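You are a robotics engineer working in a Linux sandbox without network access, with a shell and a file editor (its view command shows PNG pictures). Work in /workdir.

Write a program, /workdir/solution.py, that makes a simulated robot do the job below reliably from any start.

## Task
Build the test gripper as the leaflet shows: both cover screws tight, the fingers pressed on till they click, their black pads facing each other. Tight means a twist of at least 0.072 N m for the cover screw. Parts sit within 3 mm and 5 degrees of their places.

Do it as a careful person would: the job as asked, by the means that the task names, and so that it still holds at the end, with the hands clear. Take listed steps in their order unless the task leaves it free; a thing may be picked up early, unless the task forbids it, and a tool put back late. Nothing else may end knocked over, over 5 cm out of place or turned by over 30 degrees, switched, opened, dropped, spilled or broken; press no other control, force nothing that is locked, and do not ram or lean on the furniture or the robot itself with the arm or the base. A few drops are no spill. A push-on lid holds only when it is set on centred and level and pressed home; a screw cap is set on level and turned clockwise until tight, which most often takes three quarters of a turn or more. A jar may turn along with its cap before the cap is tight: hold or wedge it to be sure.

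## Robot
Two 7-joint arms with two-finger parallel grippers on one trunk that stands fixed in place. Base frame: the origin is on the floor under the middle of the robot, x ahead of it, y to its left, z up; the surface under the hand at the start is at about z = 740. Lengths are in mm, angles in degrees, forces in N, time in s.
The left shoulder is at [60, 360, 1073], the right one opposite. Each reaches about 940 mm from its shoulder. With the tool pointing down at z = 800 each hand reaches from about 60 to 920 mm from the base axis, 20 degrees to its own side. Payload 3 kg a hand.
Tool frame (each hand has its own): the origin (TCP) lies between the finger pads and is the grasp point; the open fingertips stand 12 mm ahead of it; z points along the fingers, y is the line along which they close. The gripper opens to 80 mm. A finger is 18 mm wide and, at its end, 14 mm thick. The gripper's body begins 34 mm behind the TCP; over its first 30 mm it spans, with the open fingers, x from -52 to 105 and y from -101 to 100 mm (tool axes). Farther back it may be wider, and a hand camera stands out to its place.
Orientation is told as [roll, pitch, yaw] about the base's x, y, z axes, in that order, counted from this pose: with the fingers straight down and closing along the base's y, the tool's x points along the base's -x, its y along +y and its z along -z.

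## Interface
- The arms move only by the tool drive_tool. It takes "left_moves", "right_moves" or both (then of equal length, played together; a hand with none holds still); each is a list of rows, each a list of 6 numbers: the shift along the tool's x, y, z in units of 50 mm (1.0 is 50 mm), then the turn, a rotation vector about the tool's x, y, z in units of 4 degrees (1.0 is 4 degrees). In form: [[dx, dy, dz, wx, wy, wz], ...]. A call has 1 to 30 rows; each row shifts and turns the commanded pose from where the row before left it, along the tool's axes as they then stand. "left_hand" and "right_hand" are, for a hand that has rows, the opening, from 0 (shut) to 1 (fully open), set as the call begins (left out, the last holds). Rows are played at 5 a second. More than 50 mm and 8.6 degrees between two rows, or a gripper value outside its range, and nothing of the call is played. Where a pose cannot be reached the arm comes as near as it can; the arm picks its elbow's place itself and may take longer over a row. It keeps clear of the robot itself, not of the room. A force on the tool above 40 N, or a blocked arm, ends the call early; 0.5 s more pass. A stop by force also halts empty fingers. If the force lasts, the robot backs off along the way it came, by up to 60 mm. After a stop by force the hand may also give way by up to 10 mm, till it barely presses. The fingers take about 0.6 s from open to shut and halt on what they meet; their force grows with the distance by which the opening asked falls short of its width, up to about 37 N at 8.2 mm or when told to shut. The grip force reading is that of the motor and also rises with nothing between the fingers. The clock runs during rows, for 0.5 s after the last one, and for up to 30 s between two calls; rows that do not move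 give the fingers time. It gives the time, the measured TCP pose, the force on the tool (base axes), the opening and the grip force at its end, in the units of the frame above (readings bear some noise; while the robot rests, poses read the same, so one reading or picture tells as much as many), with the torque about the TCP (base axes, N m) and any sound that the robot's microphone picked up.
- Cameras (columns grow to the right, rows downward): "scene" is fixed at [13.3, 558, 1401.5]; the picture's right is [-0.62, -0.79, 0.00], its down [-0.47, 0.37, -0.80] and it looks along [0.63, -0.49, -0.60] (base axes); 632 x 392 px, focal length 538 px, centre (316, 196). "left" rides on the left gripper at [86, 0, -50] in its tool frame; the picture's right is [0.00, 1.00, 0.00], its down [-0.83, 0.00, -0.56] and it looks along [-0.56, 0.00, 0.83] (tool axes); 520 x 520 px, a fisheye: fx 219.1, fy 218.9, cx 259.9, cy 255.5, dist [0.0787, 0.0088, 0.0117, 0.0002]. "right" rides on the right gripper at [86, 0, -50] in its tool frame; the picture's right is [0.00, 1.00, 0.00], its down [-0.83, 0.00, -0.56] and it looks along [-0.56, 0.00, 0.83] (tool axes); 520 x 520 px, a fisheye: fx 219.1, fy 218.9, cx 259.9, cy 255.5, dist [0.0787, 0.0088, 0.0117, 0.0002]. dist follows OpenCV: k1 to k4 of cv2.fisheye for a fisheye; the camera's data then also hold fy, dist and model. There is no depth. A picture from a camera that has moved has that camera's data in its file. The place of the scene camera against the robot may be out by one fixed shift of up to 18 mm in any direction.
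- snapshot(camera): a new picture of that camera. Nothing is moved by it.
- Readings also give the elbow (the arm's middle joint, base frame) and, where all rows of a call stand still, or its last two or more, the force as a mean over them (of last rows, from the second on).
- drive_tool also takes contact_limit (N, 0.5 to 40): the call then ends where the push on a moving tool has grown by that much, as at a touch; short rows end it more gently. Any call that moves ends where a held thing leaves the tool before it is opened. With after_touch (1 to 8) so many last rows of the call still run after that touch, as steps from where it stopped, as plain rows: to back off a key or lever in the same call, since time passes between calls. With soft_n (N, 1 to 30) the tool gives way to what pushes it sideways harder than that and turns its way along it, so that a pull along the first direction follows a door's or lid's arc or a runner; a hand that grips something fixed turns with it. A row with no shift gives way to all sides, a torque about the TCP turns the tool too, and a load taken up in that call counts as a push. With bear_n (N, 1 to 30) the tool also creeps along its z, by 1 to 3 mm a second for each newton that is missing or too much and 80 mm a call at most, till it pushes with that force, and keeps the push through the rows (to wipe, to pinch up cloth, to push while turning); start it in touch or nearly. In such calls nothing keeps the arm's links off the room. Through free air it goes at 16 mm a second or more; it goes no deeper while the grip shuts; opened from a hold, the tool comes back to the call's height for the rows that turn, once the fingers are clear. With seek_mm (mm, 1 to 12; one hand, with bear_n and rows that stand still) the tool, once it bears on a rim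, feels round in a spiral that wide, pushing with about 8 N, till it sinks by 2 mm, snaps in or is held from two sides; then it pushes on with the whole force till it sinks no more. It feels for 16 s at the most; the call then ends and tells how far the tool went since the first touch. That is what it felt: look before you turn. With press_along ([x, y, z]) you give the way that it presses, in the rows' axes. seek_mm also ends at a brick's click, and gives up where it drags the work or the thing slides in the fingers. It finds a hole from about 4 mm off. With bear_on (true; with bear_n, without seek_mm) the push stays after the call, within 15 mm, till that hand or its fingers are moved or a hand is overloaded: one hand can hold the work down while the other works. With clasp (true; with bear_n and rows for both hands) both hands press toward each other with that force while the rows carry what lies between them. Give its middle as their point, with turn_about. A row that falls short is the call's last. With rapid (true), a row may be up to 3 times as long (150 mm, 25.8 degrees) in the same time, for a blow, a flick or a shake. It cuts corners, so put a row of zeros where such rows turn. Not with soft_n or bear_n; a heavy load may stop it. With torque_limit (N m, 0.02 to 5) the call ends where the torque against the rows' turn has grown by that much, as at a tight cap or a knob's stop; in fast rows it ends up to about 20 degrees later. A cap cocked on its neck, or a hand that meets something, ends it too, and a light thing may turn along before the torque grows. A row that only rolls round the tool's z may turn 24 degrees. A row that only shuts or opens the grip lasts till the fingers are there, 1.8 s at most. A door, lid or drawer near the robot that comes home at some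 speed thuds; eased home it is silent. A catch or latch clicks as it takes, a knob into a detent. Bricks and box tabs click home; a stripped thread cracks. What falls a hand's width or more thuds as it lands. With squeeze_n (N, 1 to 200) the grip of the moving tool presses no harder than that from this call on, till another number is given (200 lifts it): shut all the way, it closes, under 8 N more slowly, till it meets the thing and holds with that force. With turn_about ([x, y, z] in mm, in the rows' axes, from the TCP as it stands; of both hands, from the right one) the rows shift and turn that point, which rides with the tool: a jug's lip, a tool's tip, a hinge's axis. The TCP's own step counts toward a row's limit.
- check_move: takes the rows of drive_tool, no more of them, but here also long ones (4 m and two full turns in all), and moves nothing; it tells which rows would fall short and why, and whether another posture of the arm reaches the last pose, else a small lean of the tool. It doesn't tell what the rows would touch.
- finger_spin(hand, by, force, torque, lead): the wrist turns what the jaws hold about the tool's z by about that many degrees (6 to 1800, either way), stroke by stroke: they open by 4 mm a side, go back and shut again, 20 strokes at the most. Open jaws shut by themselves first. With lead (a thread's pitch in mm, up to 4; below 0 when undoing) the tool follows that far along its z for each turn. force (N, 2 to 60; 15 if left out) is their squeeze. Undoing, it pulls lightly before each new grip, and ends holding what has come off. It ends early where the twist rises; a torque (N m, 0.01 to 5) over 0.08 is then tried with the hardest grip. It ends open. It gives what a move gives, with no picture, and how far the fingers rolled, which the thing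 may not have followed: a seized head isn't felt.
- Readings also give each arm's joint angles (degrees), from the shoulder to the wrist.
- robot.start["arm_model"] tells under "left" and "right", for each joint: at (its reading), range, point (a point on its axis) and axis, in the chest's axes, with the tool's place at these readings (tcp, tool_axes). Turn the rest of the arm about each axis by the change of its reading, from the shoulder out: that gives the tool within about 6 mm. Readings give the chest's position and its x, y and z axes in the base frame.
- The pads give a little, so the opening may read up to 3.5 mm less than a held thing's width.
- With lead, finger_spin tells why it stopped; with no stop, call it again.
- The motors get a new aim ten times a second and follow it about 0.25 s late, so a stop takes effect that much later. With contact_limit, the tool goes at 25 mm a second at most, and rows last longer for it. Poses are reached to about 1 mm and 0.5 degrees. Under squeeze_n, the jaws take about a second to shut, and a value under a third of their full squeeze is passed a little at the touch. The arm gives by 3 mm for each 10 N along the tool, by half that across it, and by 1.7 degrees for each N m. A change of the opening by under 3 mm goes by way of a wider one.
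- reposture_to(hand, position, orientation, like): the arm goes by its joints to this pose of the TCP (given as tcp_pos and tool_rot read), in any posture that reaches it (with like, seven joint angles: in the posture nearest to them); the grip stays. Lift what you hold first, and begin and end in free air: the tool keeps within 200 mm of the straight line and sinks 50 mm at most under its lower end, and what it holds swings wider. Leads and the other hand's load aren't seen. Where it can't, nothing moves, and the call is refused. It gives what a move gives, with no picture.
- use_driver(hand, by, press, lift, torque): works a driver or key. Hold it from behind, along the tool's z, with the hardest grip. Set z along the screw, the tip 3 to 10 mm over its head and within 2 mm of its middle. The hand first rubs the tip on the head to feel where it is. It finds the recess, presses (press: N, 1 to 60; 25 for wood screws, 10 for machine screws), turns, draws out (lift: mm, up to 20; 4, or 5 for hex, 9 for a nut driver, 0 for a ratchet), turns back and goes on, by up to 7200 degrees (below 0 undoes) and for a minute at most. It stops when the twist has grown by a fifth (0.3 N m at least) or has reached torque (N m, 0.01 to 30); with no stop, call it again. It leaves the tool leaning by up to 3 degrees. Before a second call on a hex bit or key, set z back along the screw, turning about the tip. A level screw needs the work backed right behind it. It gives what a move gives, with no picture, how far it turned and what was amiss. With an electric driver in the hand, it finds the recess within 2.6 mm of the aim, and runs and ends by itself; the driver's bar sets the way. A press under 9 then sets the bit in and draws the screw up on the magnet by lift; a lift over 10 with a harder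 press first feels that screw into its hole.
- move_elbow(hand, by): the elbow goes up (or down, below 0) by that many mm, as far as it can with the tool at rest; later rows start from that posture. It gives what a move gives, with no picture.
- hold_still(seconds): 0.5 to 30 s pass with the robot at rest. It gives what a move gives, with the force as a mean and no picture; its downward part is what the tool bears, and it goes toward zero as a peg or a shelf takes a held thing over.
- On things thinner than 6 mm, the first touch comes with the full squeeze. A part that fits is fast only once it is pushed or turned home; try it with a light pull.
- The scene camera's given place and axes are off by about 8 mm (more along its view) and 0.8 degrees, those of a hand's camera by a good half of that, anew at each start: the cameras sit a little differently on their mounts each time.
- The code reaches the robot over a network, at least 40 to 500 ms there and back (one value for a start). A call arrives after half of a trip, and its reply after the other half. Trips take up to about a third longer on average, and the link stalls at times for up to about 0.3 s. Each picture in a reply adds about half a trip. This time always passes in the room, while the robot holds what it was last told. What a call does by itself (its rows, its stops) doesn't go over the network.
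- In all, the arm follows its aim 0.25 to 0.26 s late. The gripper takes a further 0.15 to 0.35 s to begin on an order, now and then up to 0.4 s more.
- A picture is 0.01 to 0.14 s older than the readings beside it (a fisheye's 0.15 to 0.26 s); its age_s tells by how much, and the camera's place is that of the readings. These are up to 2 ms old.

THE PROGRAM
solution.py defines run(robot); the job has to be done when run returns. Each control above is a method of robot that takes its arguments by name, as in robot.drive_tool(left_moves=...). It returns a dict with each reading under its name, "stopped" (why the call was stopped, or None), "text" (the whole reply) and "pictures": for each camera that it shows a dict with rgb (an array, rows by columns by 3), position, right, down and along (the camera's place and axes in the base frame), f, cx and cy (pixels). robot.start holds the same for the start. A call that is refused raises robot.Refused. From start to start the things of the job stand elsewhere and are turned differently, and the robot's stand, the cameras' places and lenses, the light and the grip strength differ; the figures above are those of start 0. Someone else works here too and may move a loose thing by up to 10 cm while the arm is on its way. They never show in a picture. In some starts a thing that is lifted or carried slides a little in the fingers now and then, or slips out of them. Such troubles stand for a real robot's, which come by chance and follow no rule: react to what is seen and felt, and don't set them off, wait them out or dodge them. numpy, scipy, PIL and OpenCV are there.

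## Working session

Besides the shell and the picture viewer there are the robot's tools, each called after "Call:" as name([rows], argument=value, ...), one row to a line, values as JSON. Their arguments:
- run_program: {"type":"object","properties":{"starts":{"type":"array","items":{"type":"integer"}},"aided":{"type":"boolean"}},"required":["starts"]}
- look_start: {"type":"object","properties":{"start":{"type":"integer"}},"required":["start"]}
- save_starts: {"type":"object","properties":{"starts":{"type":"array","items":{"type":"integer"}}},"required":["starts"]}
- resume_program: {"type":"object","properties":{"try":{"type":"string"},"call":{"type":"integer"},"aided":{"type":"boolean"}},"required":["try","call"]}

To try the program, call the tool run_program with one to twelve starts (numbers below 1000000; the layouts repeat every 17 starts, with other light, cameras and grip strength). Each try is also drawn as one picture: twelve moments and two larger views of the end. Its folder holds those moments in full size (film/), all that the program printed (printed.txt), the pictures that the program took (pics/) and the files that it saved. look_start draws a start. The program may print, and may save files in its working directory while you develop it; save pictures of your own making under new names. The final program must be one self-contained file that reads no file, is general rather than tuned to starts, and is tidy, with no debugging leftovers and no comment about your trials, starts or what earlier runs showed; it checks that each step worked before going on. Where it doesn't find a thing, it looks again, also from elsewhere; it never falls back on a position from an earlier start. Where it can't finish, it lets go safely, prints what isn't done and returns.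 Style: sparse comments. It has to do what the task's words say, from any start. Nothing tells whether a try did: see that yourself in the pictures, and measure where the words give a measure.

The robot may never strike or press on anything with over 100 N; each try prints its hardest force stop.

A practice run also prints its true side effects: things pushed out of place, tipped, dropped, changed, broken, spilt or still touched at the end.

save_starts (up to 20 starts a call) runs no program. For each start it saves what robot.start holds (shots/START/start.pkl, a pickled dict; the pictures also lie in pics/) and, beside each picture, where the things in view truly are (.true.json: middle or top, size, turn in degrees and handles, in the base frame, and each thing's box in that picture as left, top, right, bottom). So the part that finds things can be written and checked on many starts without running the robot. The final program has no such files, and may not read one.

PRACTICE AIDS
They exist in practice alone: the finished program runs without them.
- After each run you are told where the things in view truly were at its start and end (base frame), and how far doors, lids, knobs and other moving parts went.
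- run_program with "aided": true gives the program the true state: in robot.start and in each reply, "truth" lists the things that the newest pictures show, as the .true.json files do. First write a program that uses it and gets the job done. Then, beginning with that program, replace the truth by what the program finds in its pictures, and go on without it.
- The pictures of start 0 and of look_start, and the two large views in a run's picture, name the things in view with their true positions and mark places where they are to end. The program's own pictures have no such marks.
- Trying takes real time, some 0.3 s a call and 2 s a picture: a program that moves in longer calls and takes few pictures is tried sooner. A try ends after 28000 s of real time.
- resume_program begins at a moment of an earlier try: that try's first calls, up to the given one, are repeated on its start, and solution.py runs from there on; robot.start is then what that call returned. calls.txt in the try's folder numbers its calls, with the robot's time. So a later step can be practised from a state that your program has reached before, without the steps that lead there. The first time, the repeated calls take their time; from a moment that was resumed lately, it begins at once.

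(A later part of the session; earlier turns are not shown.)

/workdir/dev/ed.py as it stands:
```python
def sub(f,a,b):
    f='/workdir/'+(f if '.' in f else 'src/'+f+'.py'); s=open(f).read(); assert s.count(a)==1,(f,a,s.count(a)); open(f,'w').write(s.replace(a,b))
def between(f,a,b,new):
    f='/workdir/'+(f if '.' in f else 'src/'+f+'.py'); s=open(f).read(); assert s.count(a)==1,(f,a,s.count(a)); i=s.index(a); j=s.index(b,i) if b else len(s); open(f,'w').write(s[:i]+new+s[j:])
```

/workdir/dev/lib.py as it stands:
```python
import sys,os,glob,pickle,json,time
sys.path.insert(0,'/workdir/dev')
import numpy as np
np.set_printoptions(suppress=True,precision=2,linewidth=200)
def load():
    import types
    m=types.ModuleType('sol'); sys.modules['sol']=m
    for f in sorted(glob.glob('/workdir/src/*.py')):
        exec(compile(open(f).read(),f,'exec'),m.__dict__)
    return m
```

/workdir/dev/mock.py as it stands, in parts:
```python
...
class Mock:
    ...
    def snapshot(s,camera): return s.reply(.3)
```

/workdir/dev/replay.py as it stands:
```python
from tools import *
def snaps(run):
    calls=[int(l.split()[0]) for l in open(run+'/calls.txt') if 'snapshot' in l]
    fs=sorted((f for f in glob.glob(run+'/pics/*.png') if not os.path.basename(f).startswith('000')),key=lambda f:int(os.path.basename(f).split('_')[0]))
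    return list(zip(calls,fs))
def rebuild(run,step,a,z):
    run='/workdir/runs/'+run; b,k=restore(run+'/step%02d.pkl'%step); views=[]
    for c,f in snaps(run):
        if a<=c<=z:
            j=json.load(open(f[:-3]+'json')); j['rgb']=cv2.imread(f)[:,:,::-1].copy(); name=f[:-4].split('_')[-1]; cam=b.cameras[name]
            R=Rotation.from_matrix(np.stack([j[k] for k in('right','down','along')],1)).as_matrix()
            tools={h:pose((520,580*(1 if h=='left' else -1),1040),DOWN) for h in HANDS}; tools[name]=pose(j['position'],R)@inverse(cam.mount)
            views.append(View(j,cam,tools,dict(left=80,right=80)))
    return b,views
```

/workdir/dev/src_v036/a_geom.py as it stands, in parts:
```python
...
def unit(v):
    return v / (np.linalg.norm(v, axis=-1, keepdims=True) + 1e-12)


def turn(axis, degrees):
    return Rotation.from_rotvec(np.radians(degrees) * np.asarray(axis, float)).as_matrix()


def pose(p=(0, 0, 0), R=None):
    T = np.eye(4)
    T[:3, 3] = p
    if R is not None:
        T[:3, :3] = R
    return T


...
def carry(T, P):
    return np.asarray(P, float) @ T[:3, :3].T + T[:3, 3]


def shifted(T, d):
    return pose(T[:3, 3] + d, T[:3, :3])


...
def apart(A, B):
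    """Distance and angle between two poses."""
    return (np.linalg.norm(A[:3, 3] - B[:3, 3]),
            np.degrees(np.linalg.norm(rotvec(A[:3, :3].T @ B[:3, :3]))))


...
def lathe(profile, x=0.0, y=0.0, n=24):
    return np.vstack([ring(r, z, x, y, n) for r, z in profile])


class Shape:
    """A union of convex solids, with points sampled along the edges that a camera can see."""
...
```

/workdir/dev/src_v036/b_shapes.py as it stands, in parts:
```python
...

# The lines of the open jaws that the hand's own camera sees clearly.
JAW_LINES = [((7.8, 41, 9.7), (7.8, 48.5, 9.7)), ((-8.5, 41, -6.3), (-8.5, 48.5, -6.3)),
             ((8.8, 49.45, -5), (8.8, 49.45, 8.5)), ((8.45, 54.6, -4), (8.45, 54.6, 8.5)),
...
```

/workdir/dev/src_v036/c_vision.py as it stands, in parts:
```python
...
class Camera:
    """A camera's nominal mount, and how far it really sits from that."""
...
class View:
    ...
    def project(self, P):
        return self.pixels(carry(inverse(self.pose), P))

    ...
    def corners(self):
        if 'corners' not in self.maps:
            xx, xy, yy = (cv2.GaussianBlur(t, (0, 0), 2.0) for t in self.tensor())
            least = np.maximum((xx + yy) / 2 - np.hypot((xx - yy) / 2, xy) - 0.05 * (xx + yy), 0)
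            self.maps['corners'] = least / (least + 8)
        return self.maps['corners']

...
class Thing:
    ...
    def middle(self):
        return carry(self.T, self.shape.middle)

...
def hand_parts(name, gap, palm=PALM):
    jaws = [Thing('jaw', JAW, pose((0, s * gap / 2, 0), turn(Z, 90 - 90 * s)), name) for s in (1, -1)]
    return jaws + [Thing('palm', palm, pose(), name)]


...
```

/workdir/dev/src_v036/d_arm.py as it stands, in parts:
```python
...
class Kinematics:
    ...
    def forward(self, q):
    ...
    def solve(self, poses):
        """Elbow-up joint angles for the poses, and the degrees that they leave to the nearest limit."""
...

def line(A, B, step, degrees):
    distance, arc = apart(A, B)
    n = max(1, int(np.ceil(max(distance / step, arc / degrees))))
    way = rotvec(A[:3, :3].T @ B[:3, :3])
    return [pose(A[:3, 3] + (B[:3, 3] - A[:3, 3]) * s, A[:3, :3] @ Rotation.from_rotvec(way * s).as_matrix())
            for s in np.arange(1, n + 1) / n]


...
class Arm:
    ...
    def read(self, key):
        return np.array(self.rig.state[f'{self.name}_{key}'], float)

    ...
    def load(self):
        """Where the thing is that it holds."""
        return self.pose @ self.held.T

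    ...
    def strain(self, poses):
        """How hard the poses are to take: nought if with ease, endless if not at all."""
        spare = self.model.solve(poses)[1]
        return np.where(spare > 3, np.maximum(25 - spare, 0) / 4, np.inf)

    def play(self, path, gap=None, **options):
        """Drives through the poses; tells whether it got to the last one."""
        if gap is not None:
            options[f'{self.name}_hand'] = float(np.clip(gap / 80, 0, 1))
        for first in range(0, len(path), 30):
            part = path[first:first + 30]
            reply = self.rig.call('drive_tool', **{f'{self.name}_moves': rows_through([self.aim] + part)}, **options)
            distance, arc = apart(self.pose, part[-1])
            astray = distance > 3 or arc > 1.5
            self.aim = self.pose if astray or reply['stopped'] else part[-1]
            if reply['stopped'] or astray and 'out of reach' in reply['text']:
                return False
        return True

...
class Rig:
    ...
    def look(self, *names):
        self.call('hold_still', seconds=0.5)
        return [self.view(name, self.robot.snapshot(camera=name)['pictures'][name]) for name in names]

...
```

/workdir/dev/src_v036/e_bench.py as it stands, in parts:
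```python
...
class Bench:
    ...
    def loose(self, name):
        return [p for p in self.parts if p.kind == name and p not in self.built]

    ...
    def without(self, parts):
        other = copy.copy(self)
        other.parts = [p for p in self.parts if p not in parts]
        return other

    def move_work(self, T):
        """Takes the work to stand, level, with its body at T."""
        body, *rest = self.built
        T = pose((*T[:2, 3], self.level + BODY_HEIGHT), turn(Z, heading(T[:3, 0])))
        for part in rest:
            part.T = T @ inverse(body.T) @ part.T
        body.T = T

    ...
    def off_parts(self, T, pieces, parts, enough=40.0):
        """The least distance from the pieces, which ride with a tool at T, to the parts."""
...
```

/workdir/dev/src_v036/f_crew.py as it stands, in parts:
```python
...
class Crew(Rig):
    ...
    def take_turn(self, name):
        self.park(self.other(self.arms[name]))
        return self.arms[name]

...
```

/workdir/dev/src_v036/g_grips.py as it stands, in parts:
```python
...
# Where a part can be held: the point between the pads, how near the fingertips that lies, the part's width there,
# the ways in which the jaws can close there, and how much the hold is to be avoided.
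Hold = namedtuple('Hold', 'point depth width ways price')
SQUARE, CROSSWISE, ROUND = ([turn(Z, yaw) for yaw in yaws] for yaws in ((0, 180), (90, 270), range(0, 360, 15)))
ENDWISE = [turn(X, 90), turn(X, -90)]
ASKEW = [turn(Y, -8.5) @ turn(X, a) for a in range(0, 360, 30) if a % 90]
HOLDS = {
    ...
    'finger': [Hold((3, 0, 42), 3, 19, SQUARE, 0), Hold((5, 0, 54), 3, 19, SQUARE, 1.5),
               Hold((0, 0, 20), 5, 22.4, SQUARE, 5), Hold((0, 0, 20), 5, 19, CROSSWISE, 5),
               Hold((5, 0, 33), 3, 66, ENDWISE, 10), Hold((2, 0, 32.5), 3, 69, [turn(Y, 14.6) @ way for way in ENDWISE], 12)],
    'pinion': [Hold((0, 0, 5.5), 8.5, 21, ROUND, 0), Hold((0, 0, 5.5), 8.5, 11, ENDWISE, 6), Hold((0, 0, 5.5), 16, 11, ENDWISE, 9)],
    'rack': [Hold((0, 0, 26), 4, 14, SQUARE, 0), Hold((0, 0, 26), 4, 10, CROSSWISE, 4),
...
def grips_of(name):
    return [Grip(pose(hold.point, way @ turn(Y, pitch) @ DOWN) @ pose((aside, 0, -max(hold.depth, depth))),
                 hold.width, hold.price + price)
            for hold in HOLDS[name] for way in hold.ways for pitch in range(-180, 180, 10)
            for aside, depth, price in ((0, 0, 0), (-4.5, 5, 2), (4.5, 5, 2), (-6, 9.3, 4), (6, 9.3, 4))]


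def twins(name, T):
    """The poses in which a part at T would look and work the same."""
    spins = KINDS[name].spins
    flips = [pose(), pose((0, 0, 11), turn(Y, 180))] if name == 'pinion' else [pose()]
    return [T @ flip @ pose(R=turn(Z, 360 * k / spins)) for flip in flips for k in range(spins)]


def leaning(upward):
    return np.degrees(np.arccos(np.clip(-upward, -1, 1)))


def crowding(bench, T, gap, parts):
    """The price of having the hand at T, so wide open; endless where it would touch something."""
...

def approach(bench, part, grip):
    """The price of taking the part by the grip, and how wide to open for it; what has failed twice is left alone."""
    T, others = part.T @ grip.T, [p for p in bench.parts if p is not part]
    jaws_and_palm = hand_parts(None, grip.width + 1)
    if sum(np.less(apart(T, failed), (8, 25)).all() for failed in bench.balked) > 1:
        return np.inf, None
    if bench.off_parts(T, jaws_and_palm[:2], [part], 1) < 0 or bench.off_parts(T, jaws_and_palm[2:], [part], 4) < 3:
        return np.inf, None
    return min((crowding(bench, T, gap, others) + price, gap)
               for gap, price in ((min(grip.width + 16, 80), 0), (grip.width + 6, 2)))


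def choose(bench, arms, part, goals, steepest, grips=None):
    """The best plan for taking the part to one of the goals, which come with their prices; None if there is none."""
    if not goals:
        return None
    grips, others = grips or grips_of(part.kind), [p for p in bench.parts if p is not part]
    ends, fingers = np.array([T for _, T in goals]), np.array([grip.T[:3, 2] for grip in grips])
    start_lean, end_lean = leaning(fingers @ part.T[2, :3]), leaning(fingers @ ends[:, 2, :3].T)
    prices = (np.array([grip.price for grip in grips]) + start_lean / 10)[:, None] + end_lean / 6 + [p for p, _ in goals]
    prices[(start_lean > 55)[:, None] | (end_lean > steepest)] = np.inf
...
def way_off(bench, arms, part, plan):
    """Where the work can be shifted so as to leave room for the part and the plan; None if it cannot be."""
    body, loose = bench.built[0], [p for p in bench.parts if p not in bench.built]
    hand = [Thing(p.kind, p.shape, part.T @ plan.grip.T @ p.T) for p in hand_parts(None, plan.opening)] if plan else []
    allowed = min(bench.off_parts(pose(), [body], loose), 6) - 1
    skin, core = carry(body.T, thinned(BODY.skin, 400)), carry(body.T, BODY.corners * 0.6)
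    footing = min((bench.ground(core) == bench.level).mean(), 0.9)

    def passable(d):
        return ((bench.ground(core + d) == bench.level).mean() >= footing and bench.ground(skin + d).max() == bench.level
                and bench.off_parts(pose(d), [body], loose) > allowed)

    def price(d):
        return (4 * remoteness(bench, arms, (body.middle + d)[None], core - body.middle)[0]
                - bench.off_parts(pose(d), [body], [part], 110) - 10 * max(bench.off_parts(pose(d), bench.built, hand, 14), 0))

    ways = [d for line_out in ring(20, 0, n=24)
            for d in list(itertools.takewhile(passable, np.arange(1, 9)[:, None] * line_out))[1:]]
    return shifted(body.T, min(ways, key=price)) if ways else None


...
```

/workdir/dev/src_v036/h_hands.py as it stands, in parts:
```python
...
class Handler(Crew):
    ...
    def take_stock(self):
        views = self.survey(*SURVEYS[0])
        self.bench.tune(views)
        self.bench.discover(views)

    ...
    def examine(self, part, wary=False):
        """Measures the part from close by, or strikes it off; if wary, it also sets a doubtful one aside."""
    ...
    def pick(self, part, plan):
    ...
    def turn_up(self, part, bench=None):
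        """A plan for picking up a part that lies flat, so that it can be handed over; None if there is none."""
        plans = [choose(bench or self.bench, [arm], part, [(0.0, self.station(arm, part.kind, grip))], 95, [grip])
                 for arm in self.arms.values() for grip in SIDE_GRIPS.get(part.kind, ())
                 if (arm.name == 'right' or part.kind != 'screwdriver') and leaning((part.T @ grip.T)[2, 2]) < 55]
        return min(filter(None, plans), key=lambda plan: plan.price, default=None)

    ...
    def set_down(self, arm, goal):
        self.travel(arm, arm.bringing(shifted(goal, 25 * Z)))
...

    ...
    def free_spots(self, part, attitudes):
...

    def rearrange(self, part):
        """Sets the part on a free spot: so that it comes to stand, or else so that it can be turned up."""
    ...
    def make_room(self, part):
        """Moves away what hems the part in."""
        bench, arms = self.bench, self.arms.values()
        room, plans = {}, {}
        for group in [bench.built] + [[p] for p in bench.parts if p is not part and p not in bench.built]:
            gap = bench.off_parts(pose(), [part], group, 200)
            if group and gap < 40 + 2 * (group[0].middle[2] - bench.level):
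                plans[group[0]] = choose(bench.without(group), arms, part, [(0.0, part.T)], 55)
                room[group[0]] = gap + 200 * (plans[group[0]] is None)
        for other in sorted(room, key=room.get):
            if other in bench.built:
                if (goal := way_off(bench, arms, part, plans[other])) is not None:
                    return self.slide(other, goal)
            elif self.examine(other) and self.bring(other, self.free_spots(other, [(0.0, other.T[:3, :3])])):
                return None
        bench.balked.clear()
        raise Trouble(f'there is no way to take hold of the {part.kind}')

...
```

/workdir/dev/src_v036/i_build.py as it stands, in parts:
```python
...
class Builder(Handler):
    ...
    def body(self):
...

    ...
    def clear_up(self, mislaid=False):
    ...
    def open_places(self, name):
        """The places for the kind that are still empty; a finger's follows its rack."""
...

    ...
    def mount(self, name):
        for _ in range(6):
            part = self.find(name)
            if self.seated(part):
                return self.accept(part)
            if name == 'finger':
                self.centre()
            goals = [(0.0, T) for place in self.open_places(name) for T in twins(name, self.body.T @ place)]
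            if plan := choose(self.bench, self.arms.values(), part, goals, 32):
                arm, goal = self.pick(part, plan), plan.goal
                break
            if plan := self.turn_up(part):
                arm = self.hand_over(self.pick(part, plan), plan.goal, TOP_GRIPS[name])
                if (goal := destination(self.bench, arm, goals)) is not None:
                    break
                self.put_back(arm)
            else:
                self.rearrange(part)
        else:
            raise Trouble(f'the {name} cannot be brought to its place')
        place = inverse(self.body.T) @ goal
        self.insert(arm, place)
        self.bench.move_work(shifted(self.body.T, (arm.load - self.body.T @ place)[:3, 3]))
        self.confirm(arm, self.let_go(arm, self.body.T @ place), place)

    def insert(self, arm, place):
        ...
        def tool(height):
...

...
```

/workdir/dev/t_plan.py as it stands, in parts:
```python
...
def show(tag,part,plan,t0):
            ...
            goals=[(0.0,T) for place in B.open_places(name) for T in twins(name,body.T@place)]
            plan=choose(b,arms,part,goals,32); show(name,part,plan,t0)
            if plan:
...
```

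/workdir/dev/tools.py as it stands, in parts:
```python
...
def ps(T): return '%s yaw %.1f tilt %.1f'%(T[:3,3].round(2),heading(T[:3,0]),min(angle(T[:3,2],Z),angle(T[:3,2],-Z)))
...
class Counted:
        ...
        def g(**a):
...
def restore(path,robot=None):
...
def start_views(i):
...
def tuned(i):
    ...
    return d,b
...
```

View /tmp/s.png

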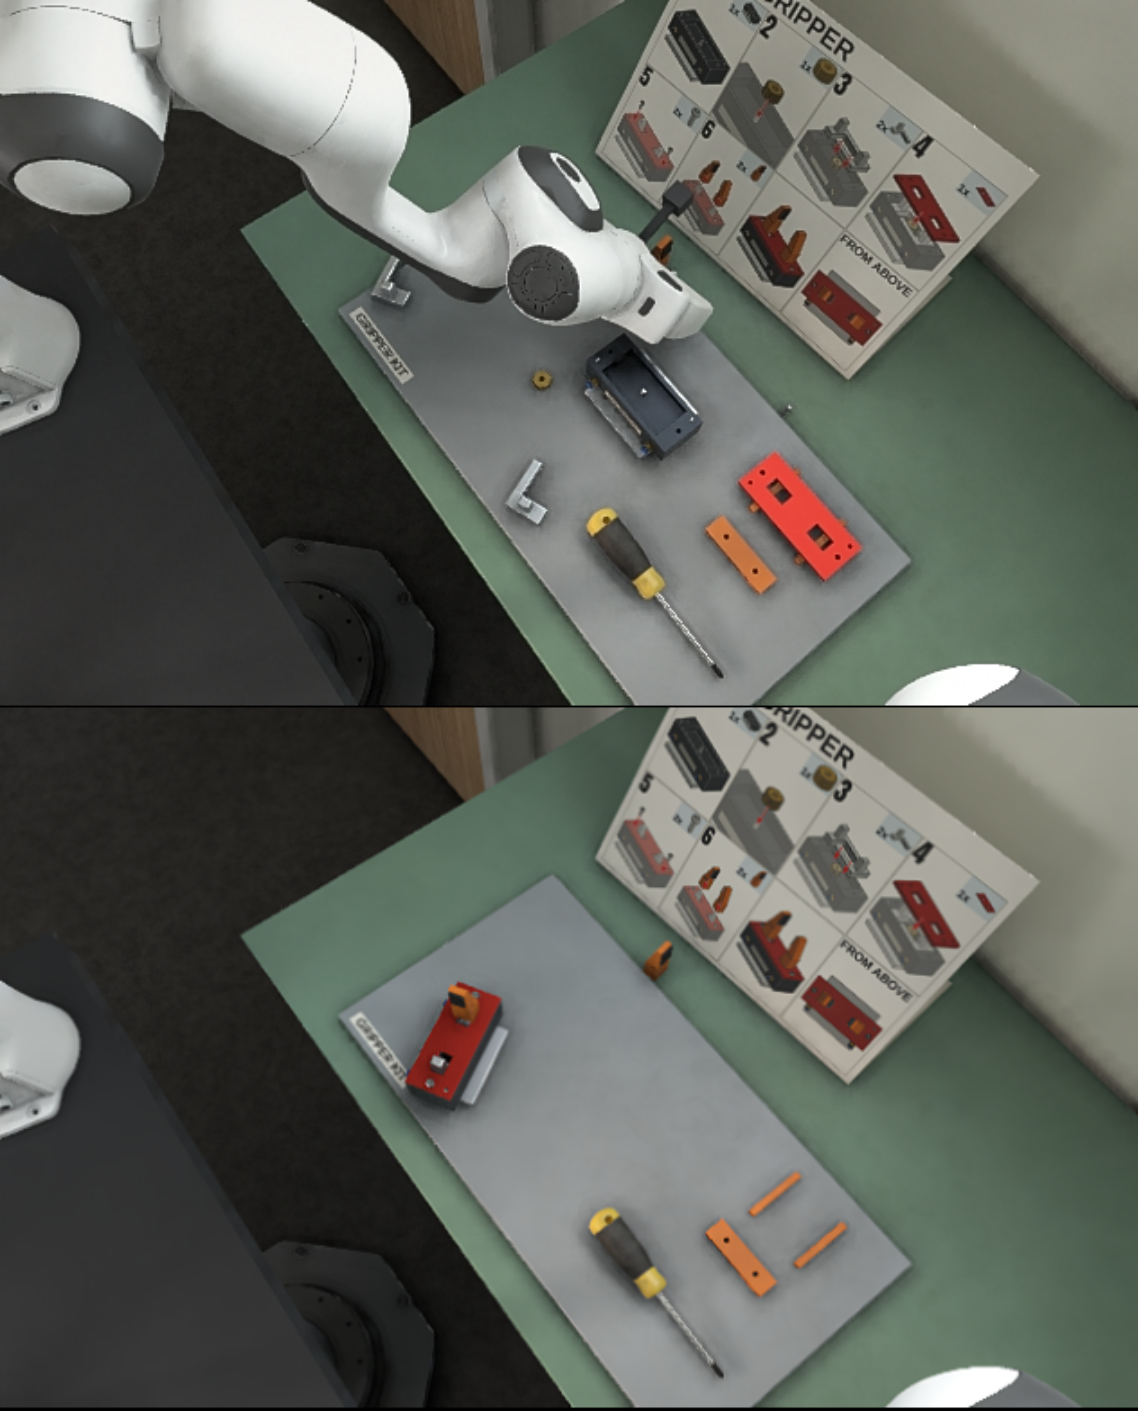

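```bash
cd /workdir/dev; export OMP_NUM_THREADS=1 OPENBLAS_NUM_THREADS=1; grep -n "strain" ../src/*.py harness.py | cut -c1-170; cat > /tmp/c.py <<'E'
from replay import *
import glob
rig,vs=start_views(1)
for n in HANDS:
    m=rig.arms[n].model; o=m.points[6]-m.points[5]; print(n,m.axes[5].round(2),unit(np.cross(m.tool[:3,2],o)).round(2))
# overlay of a wrist cylinder on scene pictures
WR=Shape([carry(pose(R=turn(X,-90)),lathe([(55,-56),(55,130)],n=16))],step=8.0)
ims=[]
def frame(m,q):
    p,R,pts,ax=m.forward(np.radians([q])); z=R[0][:,2]; y=unit(np.cross(z,pts[0,6]-pts[0,5])); return pose(pts[0,5],np.stack([np.cross(y,z),y,z],1))
v=vs['scene']; im=cv2.imread('/workdir/runs/037_start120/pics/009_scene.png'); j=json.load(open('/workdir/runs/037_start120/pics/009_scene.json')); j['rgb']=im[:,:,::-1]
cam=Camera('scene',pose(j['position'],Rotation.from_matrix(np.stack([j[k] for k in('right','down','along')],1)).as_matrix())); v=View(j,cam,v.tools,v.gaps)
F=frame(rig.arms['left'].model,[30.9,53.6,-1.6,88.3,-75.8,24.6,-71.8])
big=cv2.resize(im,None,fx=2,fy=2)
for u in v.project(carry(F,WR.points)): cv2.circle(big,tuple((2*u).astype(int)),1,(0,0,255),-1)
ims.append(big)
fin=Thing('finger',FINGER,pose((496,66,803),turn(Z,-149)))
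d,b=tuned(1)
for s in np.linspace(0,1,6):
    q=np.array([31.9,48.7,-1.4,93.6,-76.2,25.3,-70.6])*(1-s)+s*np.array([30.9,53.6,-1.6,88.3,-75.8,24.6,-71.8])
    print(round(29*s),b.off_parts(frame(rig.arms['left'].model,q),[Thing('w',WR,pose())],[fin]).round(1))
v=vs['scene']; big=cv2.resize(v.rgb[:,:,::-1],None,fx=2,fy=2)
for n in HANDS:
    for u in v.project(carry(frame(rig.arms[n].model,rig.arms[n].read('joint angles')),WR.points)): cv2.circle(big,tuple((2*u).astype(int)),1,(0,0,255),-1)
cv2.imwrite('/tmp/s.png',np.vstack(ims+[big]))
E
PYTHONPATH=.:$PYTHONPATH python /tmp/c.py
```

```text
../src/c_vision.py:180:def constraints(view, thing, others, span):
../src/c_vision.py:207:        seen = [(v, k, constraints(v, things[k], others, span)) for v, k in pairs]
../src/d_arm.py:113:    def strain(self, poses):
../src/g_grips.py:112:        able = [(arm, strain) for arm in arms if (strain := arm.strain([start, shifted(start, 90 * Z)]).max()) < np.inf]
../src/g_grips.py:117:        for arm, strain in able if options else ():
../src/g_grips.py:118:            for (price, end), late in zip(options, arm.strain([end @ grip.T for _, end in options])):
../src/g_grips.py:119:                price += (max(strain, late) + apart(arm.aim, start)[0] / 400
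../src/g_grips.py:131:    prices = [price + strain + crowding(bench, end, arm.gap + 9, bench.parts)
../src/g_grips.py:132:              for (price, _), end, strain in zip(goals, ends, arm.strain(ends))]
../src/h_hands.py:189:            prices += hand.strain([station @ T @ pose((0, 0, back)) for station in poses])
../src/h_hands.py:204:        grip = min(grips, key=lambda g: taker.strain([station @ g.T])[0]
left [0.63 0.78 0.  ] [-0.63 -0.78  0.  ]
right [-0.03  1.   -0.  ] [ 0.03 -1.    0.  ]
0 -14.7
6 -17.5
12 -18.2
17 -18.3
23 -18.6
29 -18.9
```

View /tmp/s.png

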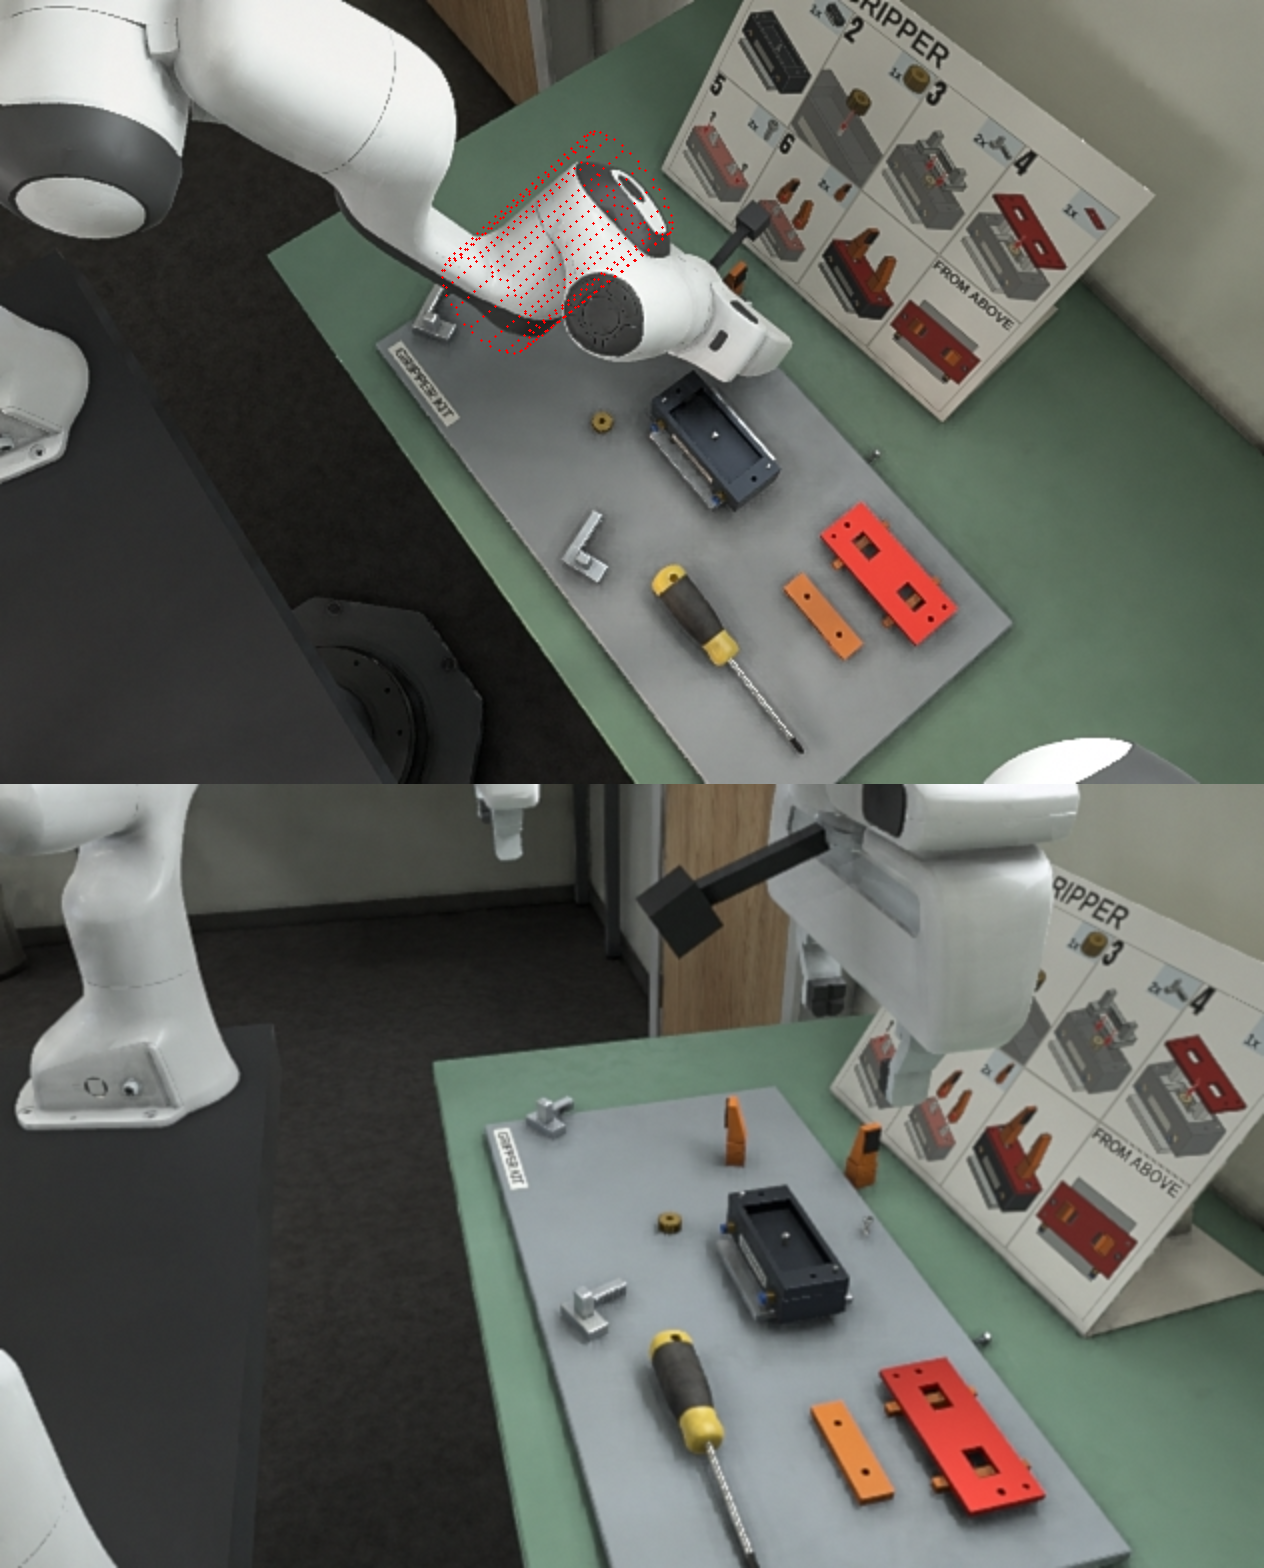

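```bash
cd /workdir/dev; export OMP_NUM_THREADS=1 OPENBLAS_NUM_THREADS=1; cat > /tmp/e.py <<'E'
from ed import *
sub('b_shapes',"""
# The lines of the open jaws""","""
# The wrist's housing: the origin is the middle of the wrist, and it stands out along y.
HOUSING = Shape([lathe([(55, -56), (55, 130)], n=10) @ turn(X, 90)], step=50.0)

# The lines of the open jaws""")
between('d_arm',"    def strain(self, poses):","    def play(","""    def strain(self, poses, bench=None):
        \"\"\"How hard the poses are to take: nought if with ease, endless if not at all or if the wrist has no room.\"\"\"
        _, spare, joints = self.model.solve(poses)
        for k, T in enumerate(poses if bench else ()):
            if spare[k] > 3 and T[2, 2] > -0.995 and bench.off_parts(pose(), [housing(T, joints[k])], bench.parts, 9) < 8:
                spare[k] = 0
        return np.where(spare > 3, np.maximum(25 - spare, 0) / 4, np.inf)

""")
sub('d_arm',"""def line(A, B, step, degrees):""","""def housing(T, joints):
    y = unit(np.cross(T[:3, 2], joints[6] - joints[5]))
    return Thing('housing', HOUSING, pose(joints[5], np.stack([np.cross(y, T[:3, 2]), y, T[:3, 2]], 1)))


def line(A, B, step, degrees):""")
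sub('g_grips',"""        able = [(arm, strain) for arm in arms if (strain := arm.strain([start, shifted(start, 90 * Z)]).max()) < np.inf]
""","""        lifting = [start, start @ pose((0, 0, -32)), shifted(start, 90 * Z)]
        able = [(arm, strain) for arm in arms if (strain := arm.strain(lifting, bench).max()) < np.inf]
""")
sub('g_grips',"arm.strain([end @ grip.T for _, end in options])","arm.strain([end @ grip.T for _, end in options], bench)")
sub('g_grips',"arm.strain(ends))","arm.strain(ends, bench))")
between('g_grips',"def approach(","def choose(","""def approach(bench, part, grip):
    \"\"\"The price of taking the part by the grip, and how wide to open for it; what has failed before is shunned.\"\"\"
    T, others = part.T @ grip.T, [p for p in bench.parts if p is not part]
    jaws_and_palm = hand_parts(None, grip.width + 1)
    balks = sum(1 / (1 + np.sum(np.divide(apart(T, failed), (6, 15)) ** 2)) for failed in bench.balked)
    if balks > 1.7:
        return np.inf, None
    if bench.off_parts(T, jaws_and_palm[:2], [part], 1) < 0 or bench.off_parts(T, jaws_and_palm[2:], [part], 4) < 3:
        return np.inf, None
    return min((crowding(bench, T, gap, others) + price + 8 * balks, gap)
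               for gap, price in ((min(grip.width + 16, 80), 0), (grip.width + 6, 2)))


""")
sub('g_grips',"""    hand = [Thing(p.kind, p.shape, part.T @ plan.grip.T @ p.T) for p in hand_parts(None, plan.opening)] if plan else []
""","""    hand = []
    if plan:
        T = part.T @ plan.grip.T
        hand = [Thing(p.kind, p.shape, T @ p.T) for p in hand_parts(None, plan.opening)]
        hand.append(housing(T, plan.arm.model.solve([T])[2][0]))
""")
sub('h_hands',"""            if group and gap < 40 + 2 * (group[0].middle[2] - bench.level):
                plans[group[0]] = choose(bench.without(group), arms, part, [(0.0, part.T)], 55)
                room[group[0]] = gap + 200 * (plans[group[0]] is None)
""","""            near = group and gap < 40 + 2 * (group[0].middle[2] - bench.level)
            if near or group and group is bench.built:
                plans[group[0]] = plan = choose(bench.without(group), arms, part, [(0.0, part.T)], 55)
                if near or plan:
                    room[group[0]] = gap + 300 * (plan is None)
""")
E
PYTHONPATH=.:$PYTHONPATH python /tmp/e.py; cat > /tmp/c.py <<'E'
from replay import *
print(HOUSING.corners.min(0),HOUSING.corners.max(0),len(HOUSING.skin))
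def P(p,t): return p and '%s price %.1f grip %.0f w%.0f open %.0f start %s lean %.0f z %s goal %s'%(p.arm.name,p.price,p.grip.price,p.grip.width,p.opening,(t.T@p.grip.T)[:3,3].round(),leaning((t.T@p.grip.T)[2,2]),(t.T@p.grip.T)[:3,2].round(2),ps(p.goal))
B,k=restore('/workdir/runs/035_start69/step10.pkl'); b=B.bench
b.move_work(pose((468,49,796),turn(Z,-150)))
if b.built[-1].middle[0]<468: b.move_work(pose((468,49,796),turn(Z,30)))
print([(p.kind,p.middle.round()) for p in b.parts])
t=b.loose('finger')[0]
B.bring=lambda part,goals:(print(' bring',P(p:=choose(b,B.arms.values(),part,goals,85),part)),p and b.balked.append(part.T@p.grip.T),p)[2]
def slide(o,g): print(' slide to',ps(g)); b.move_work(g)
B.slide=slide; B.examine=lambda p:True
for _ in range(8):
    t0=time.time()
    goals=[(0.0,T) for place in B.open_places('finger') for T in twins('finger',B.body.T@place)]
    print(' direct',P(choose(b,B.arms.values(),t,goals,32),t),' turn_up',P(B.turn_up(t),t))
    try: B.rearrange(t)
    except Trouble as e: print(e)
    print('%.1f s'%(time.time()-t0))
E
PYTHONPATH=.:$PYTHONPATH python /tmp/c.py
```

```text
[-55.   -56.   -52.31] [ 55.   130.    52.31] 10676
[('finger', array([723.,   2., 773.])), ('pinion', array([522., -39., 756.])), ('body', array([468.,  49., 773.])), ('rack', array([481.,  56., 801.])), ('rack', array([454.,  41., 801.])), ('cover', array([468.,  49., 799.])), ('screw', array([419.,  20., 802.])), ('screw', array([517.,  77., 802.])), ('screwdriver', array([ 479., -298.,  763.])), ('finger', array([496.,  65., 836.]))]
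 direct None  turn_up None
 bring right price 29.9 grip 9 w19 open 25 start [712.   2. 764.] lean 40 z [ 0.63  0.12 -0.77] goal [615.8   -0.05 750.04] yaw 45.0 tilt 0.0
1.7 s
 direct None  turn_up None
 bring right price 37.9 grip 9 w19 open 25 start [712.   2. 764.] lean 40 z [ 0.63  0.12 -0.77] goal [615.8   -0.05 750.04] yaw 45.0 tilt 0.0
1.8 s
 direct None  turn_up None
 bring None
there is no way to take hold of the finger
2.0 s
 direct None  turn_up None
 bring right price 29.9 grip 9 w19 open 25 start [712.   2. 764.] lean 40 z [ 0.63  0.12 -0.77] goal [615.8   -0.05 750.04] yaw 45.0 tilt 0.0
1.7 s
 direct None  turn_up None
 bring right price 37.9 grip 9 w19 open 25 start [712.   2. 764.] lean 40 z [ 0.63  0.12 -0.77] goal [615.8   -0.05 750.04] yaw 45.0 tilt 0.0
1.7 s
 direct None  turn_up None
 bring None
there is no way to take hold of the finger
2.0 s
 direct None  turn_up None
 bring right price 29.9 grip 9 w19 open 25 start [712.   2. 764.] lean 40 z [ 0.63  0.12 -0.77] goal [615.8   -0.05 750.04] yaw 45.0 tilt 0.0
1.6 s
 direct None  turn_up None
 bring right price 37.9 grip 9 w19 open 25 start [712.   2. 764.] lean 40 z [ 0.63  0.12 -0.77] goal [615.8   -0.05 750.04] yaw 45.0 tilt 0.0
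1.7 s
```

```bash
cd /workdir/dev; export OMP_NUM_THREADS=1 OPENBLAS_NUM_THREADS=1; cat > /tmp/e.py <<'E'
from ed import *
sub('g_grips',"""               Hold((0, 0, 20), 5, 22.4, SQUARE, 5), Hold((0, 0, 20), 5, 19, CROSSWISE, 5),
""","""               Hold((0, 0, 20), 5, 22.4, SQUARE, 5), Hold((0, 0, 20), 5, 19, CROSSWISE, 5),
               Hold((3.9, 0, 52), 3, 16.3, CROSSWISE, ROUGH),
""")
sub('g_grips',"""# the ways in which the jaws can close there, and how much the hold is to be avoided.
Hold = namedtuple('Hold', 'point depth width ways price')
""","""# the ways in which the jaws can close there, and how much the hold is to be avoided.
# From the price ROUGH up, a hold will do for moving a part but not for fitting it.
Hold = namedtuple('Hold', 'point depth width ways price')
ROUGH = 14
""")
sub('i_build',"""            if plan := choose(self.bench, self.arms.values(), part, goals, 32):
""","""            if plan := choose(self.bench, self.arms.values(), part, goals, 32, [g for g in grips_of(name) if g.price < ROUGH]):
""")
E
PYTHONPATH=.:$PYTHONPATH python /tmp/e.py; sed -i 's/choose(b,B.arms.values(),t,goals,32)/choose(b,B.arms.values(),t,goals,32,[g for g in grips_of("finger") if g.price<ROUGH])/' /tmp/c.py; PYTHONPATH=.:$PYTHONPATH python /tmp/c.py
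cat > /workdir/solution.py <<'E'
import sys; sys.path.insert(0,'/workdir/dev')
from tools import *
def run(robot):
    B=Builder(robot); B.take_stock(); b=B.bench; t0=time.time()
    part=max(b.loose('finger'),key=lambda p:p.middle[0])
    rough=[g for g in grips_of('finger') if g.price>=ROUGH and g.width<17]
    for k in range(4):
        try:
            B.examine(part); print('seen',ps(part.T))
            goals=B.free_spots(part,[(0.0,np.eye(3))])
            plan=choose(b,B.arms.values(),part,goals,85,rough if k else None)
            print(plan.arm.name,round(plan.price,1),plan.grip.width,plan.grip.price,'lean',leaning((part.T@plan.grip.T)[2,2]).round(),'goal',ps(plan.goal))
            arm=B.pick(part,plan); print(' gap',arm.gap)
            B.take_turn(arm.name); B.look(arm.name)
            part=B.set_down(arm,plan.goal)
            print(' truth',[(t['centre'],t['yaw'],t['tilt']) for t in B.robot.snapshot(camera=arm.name).get('truth',[]) if 'finger' in t['name']])
        except Trouble as e: print('TROUBLE',e); B.clear_up(); break
    B.examine(part); print('seen',ps(part.T)); B.clear_up()
E
```

```text
[-55.   -56.   -52.31] [ 55.   130.    52.31] 10676
[('finger', array([723.,   2., 773.])), ('pinion', array([522., -39., 756.])), ('body', array([468.,  49., 773.])), ('rack', array([481.,  56., 801.])), ('rack', array([454.,  41., 801.])), ('cover', array([468.,  49., 799.])), ('screw', array([419.,  20., 802.])), ('screw', array([517.,  77., 802.])), ('screwdriver', array([ 479., -298.,  763.])), ('finger', array([496.,  65., 836.]))]
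 direct None  turn_up None
 bring left price 19.9 grip 14 w16 open 32 start [723.  -0. 795.] lean 0 z [ 0.  0. -1.] goal [616.68   2.09 750.04] yaw -90.0 tilt 0.0
1.6 s
 direct None  turn_up None
 bring left price 25.3 grip 14 w16 open 32 start [722.  -1. 795.] lean 20 z [ 0.34  0.06 -0.94] goal [616.68   2.09 750.04] yaw -90.0 tilt 0.0
2.3 s
 direct None  turn_up None
 bring left price 26.5 grip 18 w16 open 32 start [717.  -1. 802.] lean 0 z [ 0.  0. -1.] goal [616.68   2.09 750.04] yaw -90.0 tilt 0.0
2.2 s
 direct None  turn_up None
 bring left price 28.1 grip 18 w16 open 32 start [729.   1. 802.] lean 0 z [ 0.  0. -1.] goal [616.68   2.09 750.04] yaw -90.0 tilt 0.0
2.2 s
 direct None  turn_up None
 bring right price 30.3 grip 9 w19 open 25 start [712.   2. 764.] lean 40 z [ 0.63  0.12 -0.77] goal [615.8   -0.05 750.04] yaw 45.0 tilt 0.0
2.9 s
 direct None  turn_up None
 bring left price 30.5 grip 18 w16 open 32 start [716.  -2. 800.] lean 10 z [ 0.17  0.03 -0.98] goal [616.68   2.09 750.04] yaw -90.0 tilt 0.0
2.8 s
 direct None  turn_up None
 bring left price 31.5 grip 14 w16 open 32 start [722.  -1. 795.] lean 20 z [ 0.34  0.06 -0.94] goal [616.68   2.09 750.04] yaw -90.0 tilt 0.0
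2.9 s
 direct None  turn_up None
 bring left price 34.0 grip 18 w16 open 32 start [726.   0. 803.] lean 20 z [ 0.34  0.06 -0.94] goal [616.68   2.09 750.04] yaw -90.0 tilt 0.0
2.6 s
```

Call:
run_program(starts=[120,1], aided=true)

```text
start 120: the program ran to its end; ended at 266 s after 151 calls; force stops 0; side effects: none; picture: runs/038_start120/film.png
truly, at the start (base frame, mm): gripper body middle [595.0, -126.0, 776.0], turned -89.0 degrees; pinion middle [522.0, -39.0, 755.0], turned 32.0 degrees; red cover middle [649.0, -325.0, 761.0], turned -89.0 degrees; jaw rack middle [461.0, 164.0, 767.0], turned 31.0 degrees; jaw rack middle [442.0, -138.0, 767.0], turned 21.0 degrees; gripper finger middle [612.0, 54.0, 783.0], turned 160.0 degrees; gripper finger middle [723.0, 2.0, 773.0], turned -80.0 degrees; kit screwdriver middle [479.0, -299.0, 765.0], turned -89.0 degrees; gripper kit board middle [550.0, -127.0, 749.0], turned -89.0 degrees; leaflet middle [878.0, -26.0, 873.0], turned -84.0 degrees
truly, at the end (base frame, mm): gripper body middle [595.0, -126.0, 776.0], turned -89.0 degrees; pinion middle [522.0, -39.0, 755.0], turned 32.0 degrees; red cover middle [649.0, -325.0, 761.0], turned -89.0 degrees; jaw rack middle [461.0, 164.0, 767.0], turned 31.0 degrees; jaw rack middle [442.0, -138.0, 767.0], turned 21.0 degrees; gripper finger middle [612.0, 54.0, 783.0], turned 160.0 degrees; gripper finger middle [511.0, 60.0, 783.0], turned -90.0 degrees; cover screw middle [688.0, -87.0, 759.0], turned 125.0 degrees; kit screwdriver middle [479.0, -299.0, 765.0], turned -89.0 degrees
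seen [723.37   2.85 740.6 ] yaw -80.8 tilt 0.1
right 18.7 16.3 14 lean 0.0 goal [510.41  61.92 749.75] yaw -90.0 tilt 0.0
 gap 15.3
 truth [([612.0, 54.0, 783.0], 160.0, 0), ([511.0, 55.0, 783.0], -90.0, 0)]
seen [510.9   56.25 750.06] yaw -90.0 tilt 0.2
left 18.7 16.3 14 lean 0.0 goal [510.41  61.92 749.75] yaw -90.0 tilt 0.0
 gap 15.6
 truth [([612.0, 54.0, 783.0], 160.0, 0), ([511.0, 59.0, 783.0], -90.0, 0)]
seen [510.41  61.07 749.78] yaw -89.9 tilt 0.2
left 18.7 16.3 14 lean 0.0 goal [510.41  61.92 749.75] yaw -90.0 tilt 0.0
 gap 15.3
 truth [([612.0, 54.0, 783.0], 160.0, 0), ([511.0, 60.0, 783.0], -90.0, 0)]
seen [510.96  61.47 749.97] yaw -89.5 tilt 0.2
left 18.7 16.3 14 lean 0.0 goal [510.41  61.92 749.75] yaw -90.0 tilt 0.0
 gap 15.6
 truth [([612.0, 54.0, 783.0], 160.0, 0), ([511.0, 60.0, 783.0], -90.0, 0)]
seen [511.13  61.21 750.23] yaw -90.3 tilt 0.2

start 1: the program ran to its end; ended at 255 s after 155 calls; force stops 0; side effects: none; picture: runs/038_start1/film.png
truly, at the start (base frame, mm): gripper body middle [595.0, -126.0, 776.0], turned -89.0 degrees; pinion middle [522.0, -39.0, 755.0], turned 32.0 degrees; red cover middle [649.0, -325.0, 761.0], turned -89.0 degrees; jaw rack middle [461.0, 164.0, 767.0], turned 31.0 degrees; jaw rack middle [442.0, -138.0, 767.0], turned 21.0 degrees; gripper finger middle [612.0, 54.0, 783.0], turned 160.0 degrees; cover screw middle [722.0, -229.0, 743.0], turned 60.0 degrees; gripper finger middle [723.0, 2.0, 773.0], turned -80.0 degrees; cover screw middle [688.0, -87.0, 759.0], turned 125.0 degrees; kit screwdriver middle [479.0, -299.0, 765.0], turned -89.0 degrees; gripper kit board middle [550.0, -127.0, 749.0], turned -89.0 degrees
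truly, at the end (base frame, mm): gripper body middle [595.0, -126.0, 776.0], turned -89.0 degrees; pinion middle [522.0, -39.0, 755.0], turned 32.0 degrees; red cover middle [649.0, -325.0, 761.0], turned -89.0 degrees; jaw rack middle [461.0, 164.0, 767.0], turned 31.0 degrees; jaw rack middle [442.0, -138.0, 767.0], turned 21.0 degrees; gripper finger middle [612.0, 54.0, 783.0], turned 160.0 degrees; gripper finger middle [512.0, 58.0, 783.0], turned -90.0 degrees; cover screw middle [688.0, -87.0, 759.0], turned 125.0 degrees; kit screwdriver middle [479.0, -299.0, 765.0], turned -89.0 degrees
seen [722.72   3.48 740.09] yaw -81.7 tilt 0.1
right 18.7 16.3 14 lean 0.0 goal [510.93  62.09 749.62] yaw -90.0 tilt 0.0
 gap 15.8
 truth [([612.0, 54.0, 783.0], 160.0, 0), ([512.0, 59.0, 783.0], -90.0, 0)]
seen [511.38  60.1  749.82] yaw -89.1 tilt 0.2
left 18.7 16.3 14 lean 0.0 goal [510.93  62.09 749.62] yaw -90.0 tilt 0.0
 gap 15.5
 truth [([612.0, 54.0, 783.0], 160.0, 0), ([512.0, 58.0, 783.0], -90.0, 0)]
seen [511.78  59.5  750.03] yaw -89.2 tilt 0.3
left 18.7 16.3 14 lean 0.0 goal [510.93  62.09 749.62] yaw -90.0 tilt 0.0
 gap 15.6
 truth [([612.0, 54.0, 783.0], 160.0, 0), ([512.0, 57.0, 783.0], -90.0, 0)]
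seen [511.24  59.26 749.92] yaw -90.0 tilt 0.3
left 18.7 16.3 14 lean 0.0 goal [510.93  62.09 749.62] yaw -90.0 tilt 0.0
 gap 15.7
 truth [([612.0, 54.0, 783.0], 160.0, 0), ([512.0, 58.0, 783.0], -90.0, 0)]
seen [511.48  59.51 749.9 ] yaw -88.9 tilt 0.1
```

```bash
cd /workdir/dev; export OMP_NUM_THREADS=1 OPENBLAS_NUM_THREADS=1
python - <<'E'
s=open('t_plan.py').read()
s=s.replace("plan=choose(b,arms,part,goals,32); show(name,part,plan,t0)","plan=choose(b,arms,part,goals,32,[g for g in grips_of(name) if g.price<ROUGH])\n            if not plan and (up:=B.turn_up(part)): plan=up._replace(goal=goals[0][1]); print('    over',end='')\n            show(name,part,plan,t0)")
open('t_plan.py','w').write(s)
E
(timeout 560 python t_plan.py 0 1 2 3 4 5 6 7 8 9 10 11 12 13 14 15 16 > /tmp/p2.txt 2>&1 &) ; cat verify.py | head -20; python verify.py 122:555,1,0 124:624,18,-67 125:664,4,-30 127:540,-7,179 129:554,-18,-30; sleep 100; cat /tmp/p2.txt
```

```text
"""verify.py RUN:x,y,yaw ...  Measures the finished work in a try's last close pictures."""
from tools import *
def views_of(run,W,n=9):
    out=[]; cams={}
    for f in sorted(glob.glob(run+'/pics/*_*t.png'),key=lambda f:int(os.path.basename(f).split('_')[0]))[::-1]:
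        j=json.load(open(f[:-3]+'json')); name=f[:-4].split('_')[-1]; d=W[:3,3]-j['position']
        if not 150<np.linalg.norm(d)<260 or angle(d,np.array(j['along']))>12: continue
        j['rgb']=cv2.imread(f)[:,:,::-1].copy()
        R=Rotation.from_matrix(np.stack([j[k] for k in('right','down','along')],1)).as_matrix()
        v=View(j,cams.setdefault(name,Camera('x'+name,np.eye(4))),{h:pose((0,0,-5000)) for h in HANDS},dict(left=80,right=80)); v.told=pose(j['position'],R); out.append(v)
        if len(out)==n: break
    return out
HEAD=Shape([lathe([(4.5,14),(4.5,16.5),(3.5,18)],n=16)],[(ring(2.1,18,n=12),Z)],step=1.)
ims=[]
for arg in sys.argv[1:]:
    run,p=arg.split(':'); x,y,yaw=map(float,p.split(',')); run=glob.glob('/workdir/runs/*_start'+run)[-1]; W=pose((x,y,796),turn(Z,yaw)); vs=views_of(run,W,3)
    cam=vs[0].camera; fingers=[Thing('finger',FINGER,W@T) for T in PLACES['finger']]; cover=Thing('cover',COVER,W); body=Thing('body',BODY,W)
    offs=(grid(9,9,1.5)[:,:,None]+np.arange(-12,13,3)[:,None]*Z).reshape(-1,3); sc=[]
    for o in [0]:
        best=np.zeros(3)
036_start122 | head gap 0.8 (m 0.66; undriven 0.46) | head gap 1.5 (m 0.61; undriven 0.26) | finger [-0.2  0.4 -0.3] 0.6 deg | finger [-0.4  0.4 -0.1] 0.7 deg
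036_start124 | head gap 1.2 (m 0.63; undriven 0.36) | head gap 1.0 (m 0.72; undriven 0.41) | finger [ 0.5 -0.4  0.4] 0.5 deg | finger [ 1.  -0.3  0.4] 0.3 deg
036_start125 | head gap -1.2 (m 0.50; undriven 0.43) | head gap 1.0 (m 0.65; undriven 0.33) | finger [0.8 0.  0.5] 0.5 deg | finger [-1.2 -0.5  0.1] 1.6 deg
036_start127 | head gap 1.8 (m 0.60; undriven 0.30) | head gap 1.8 (m 0.63; undriven 0.45) | finger [ 0.3 -0.2  0.6] 0.6 deg | finger [-0.4  0.1  0.6] 1.3 deg
036_start129 | head gap 2.2 (m 0.66; undriven 0.45) | head gap 1.5 (m 0.64; undriven 0.25) | finger [-0.9 -0.1  0.5] 0.7 deg | finger [-0.8  0.7  0.4] 0.6 deg
```

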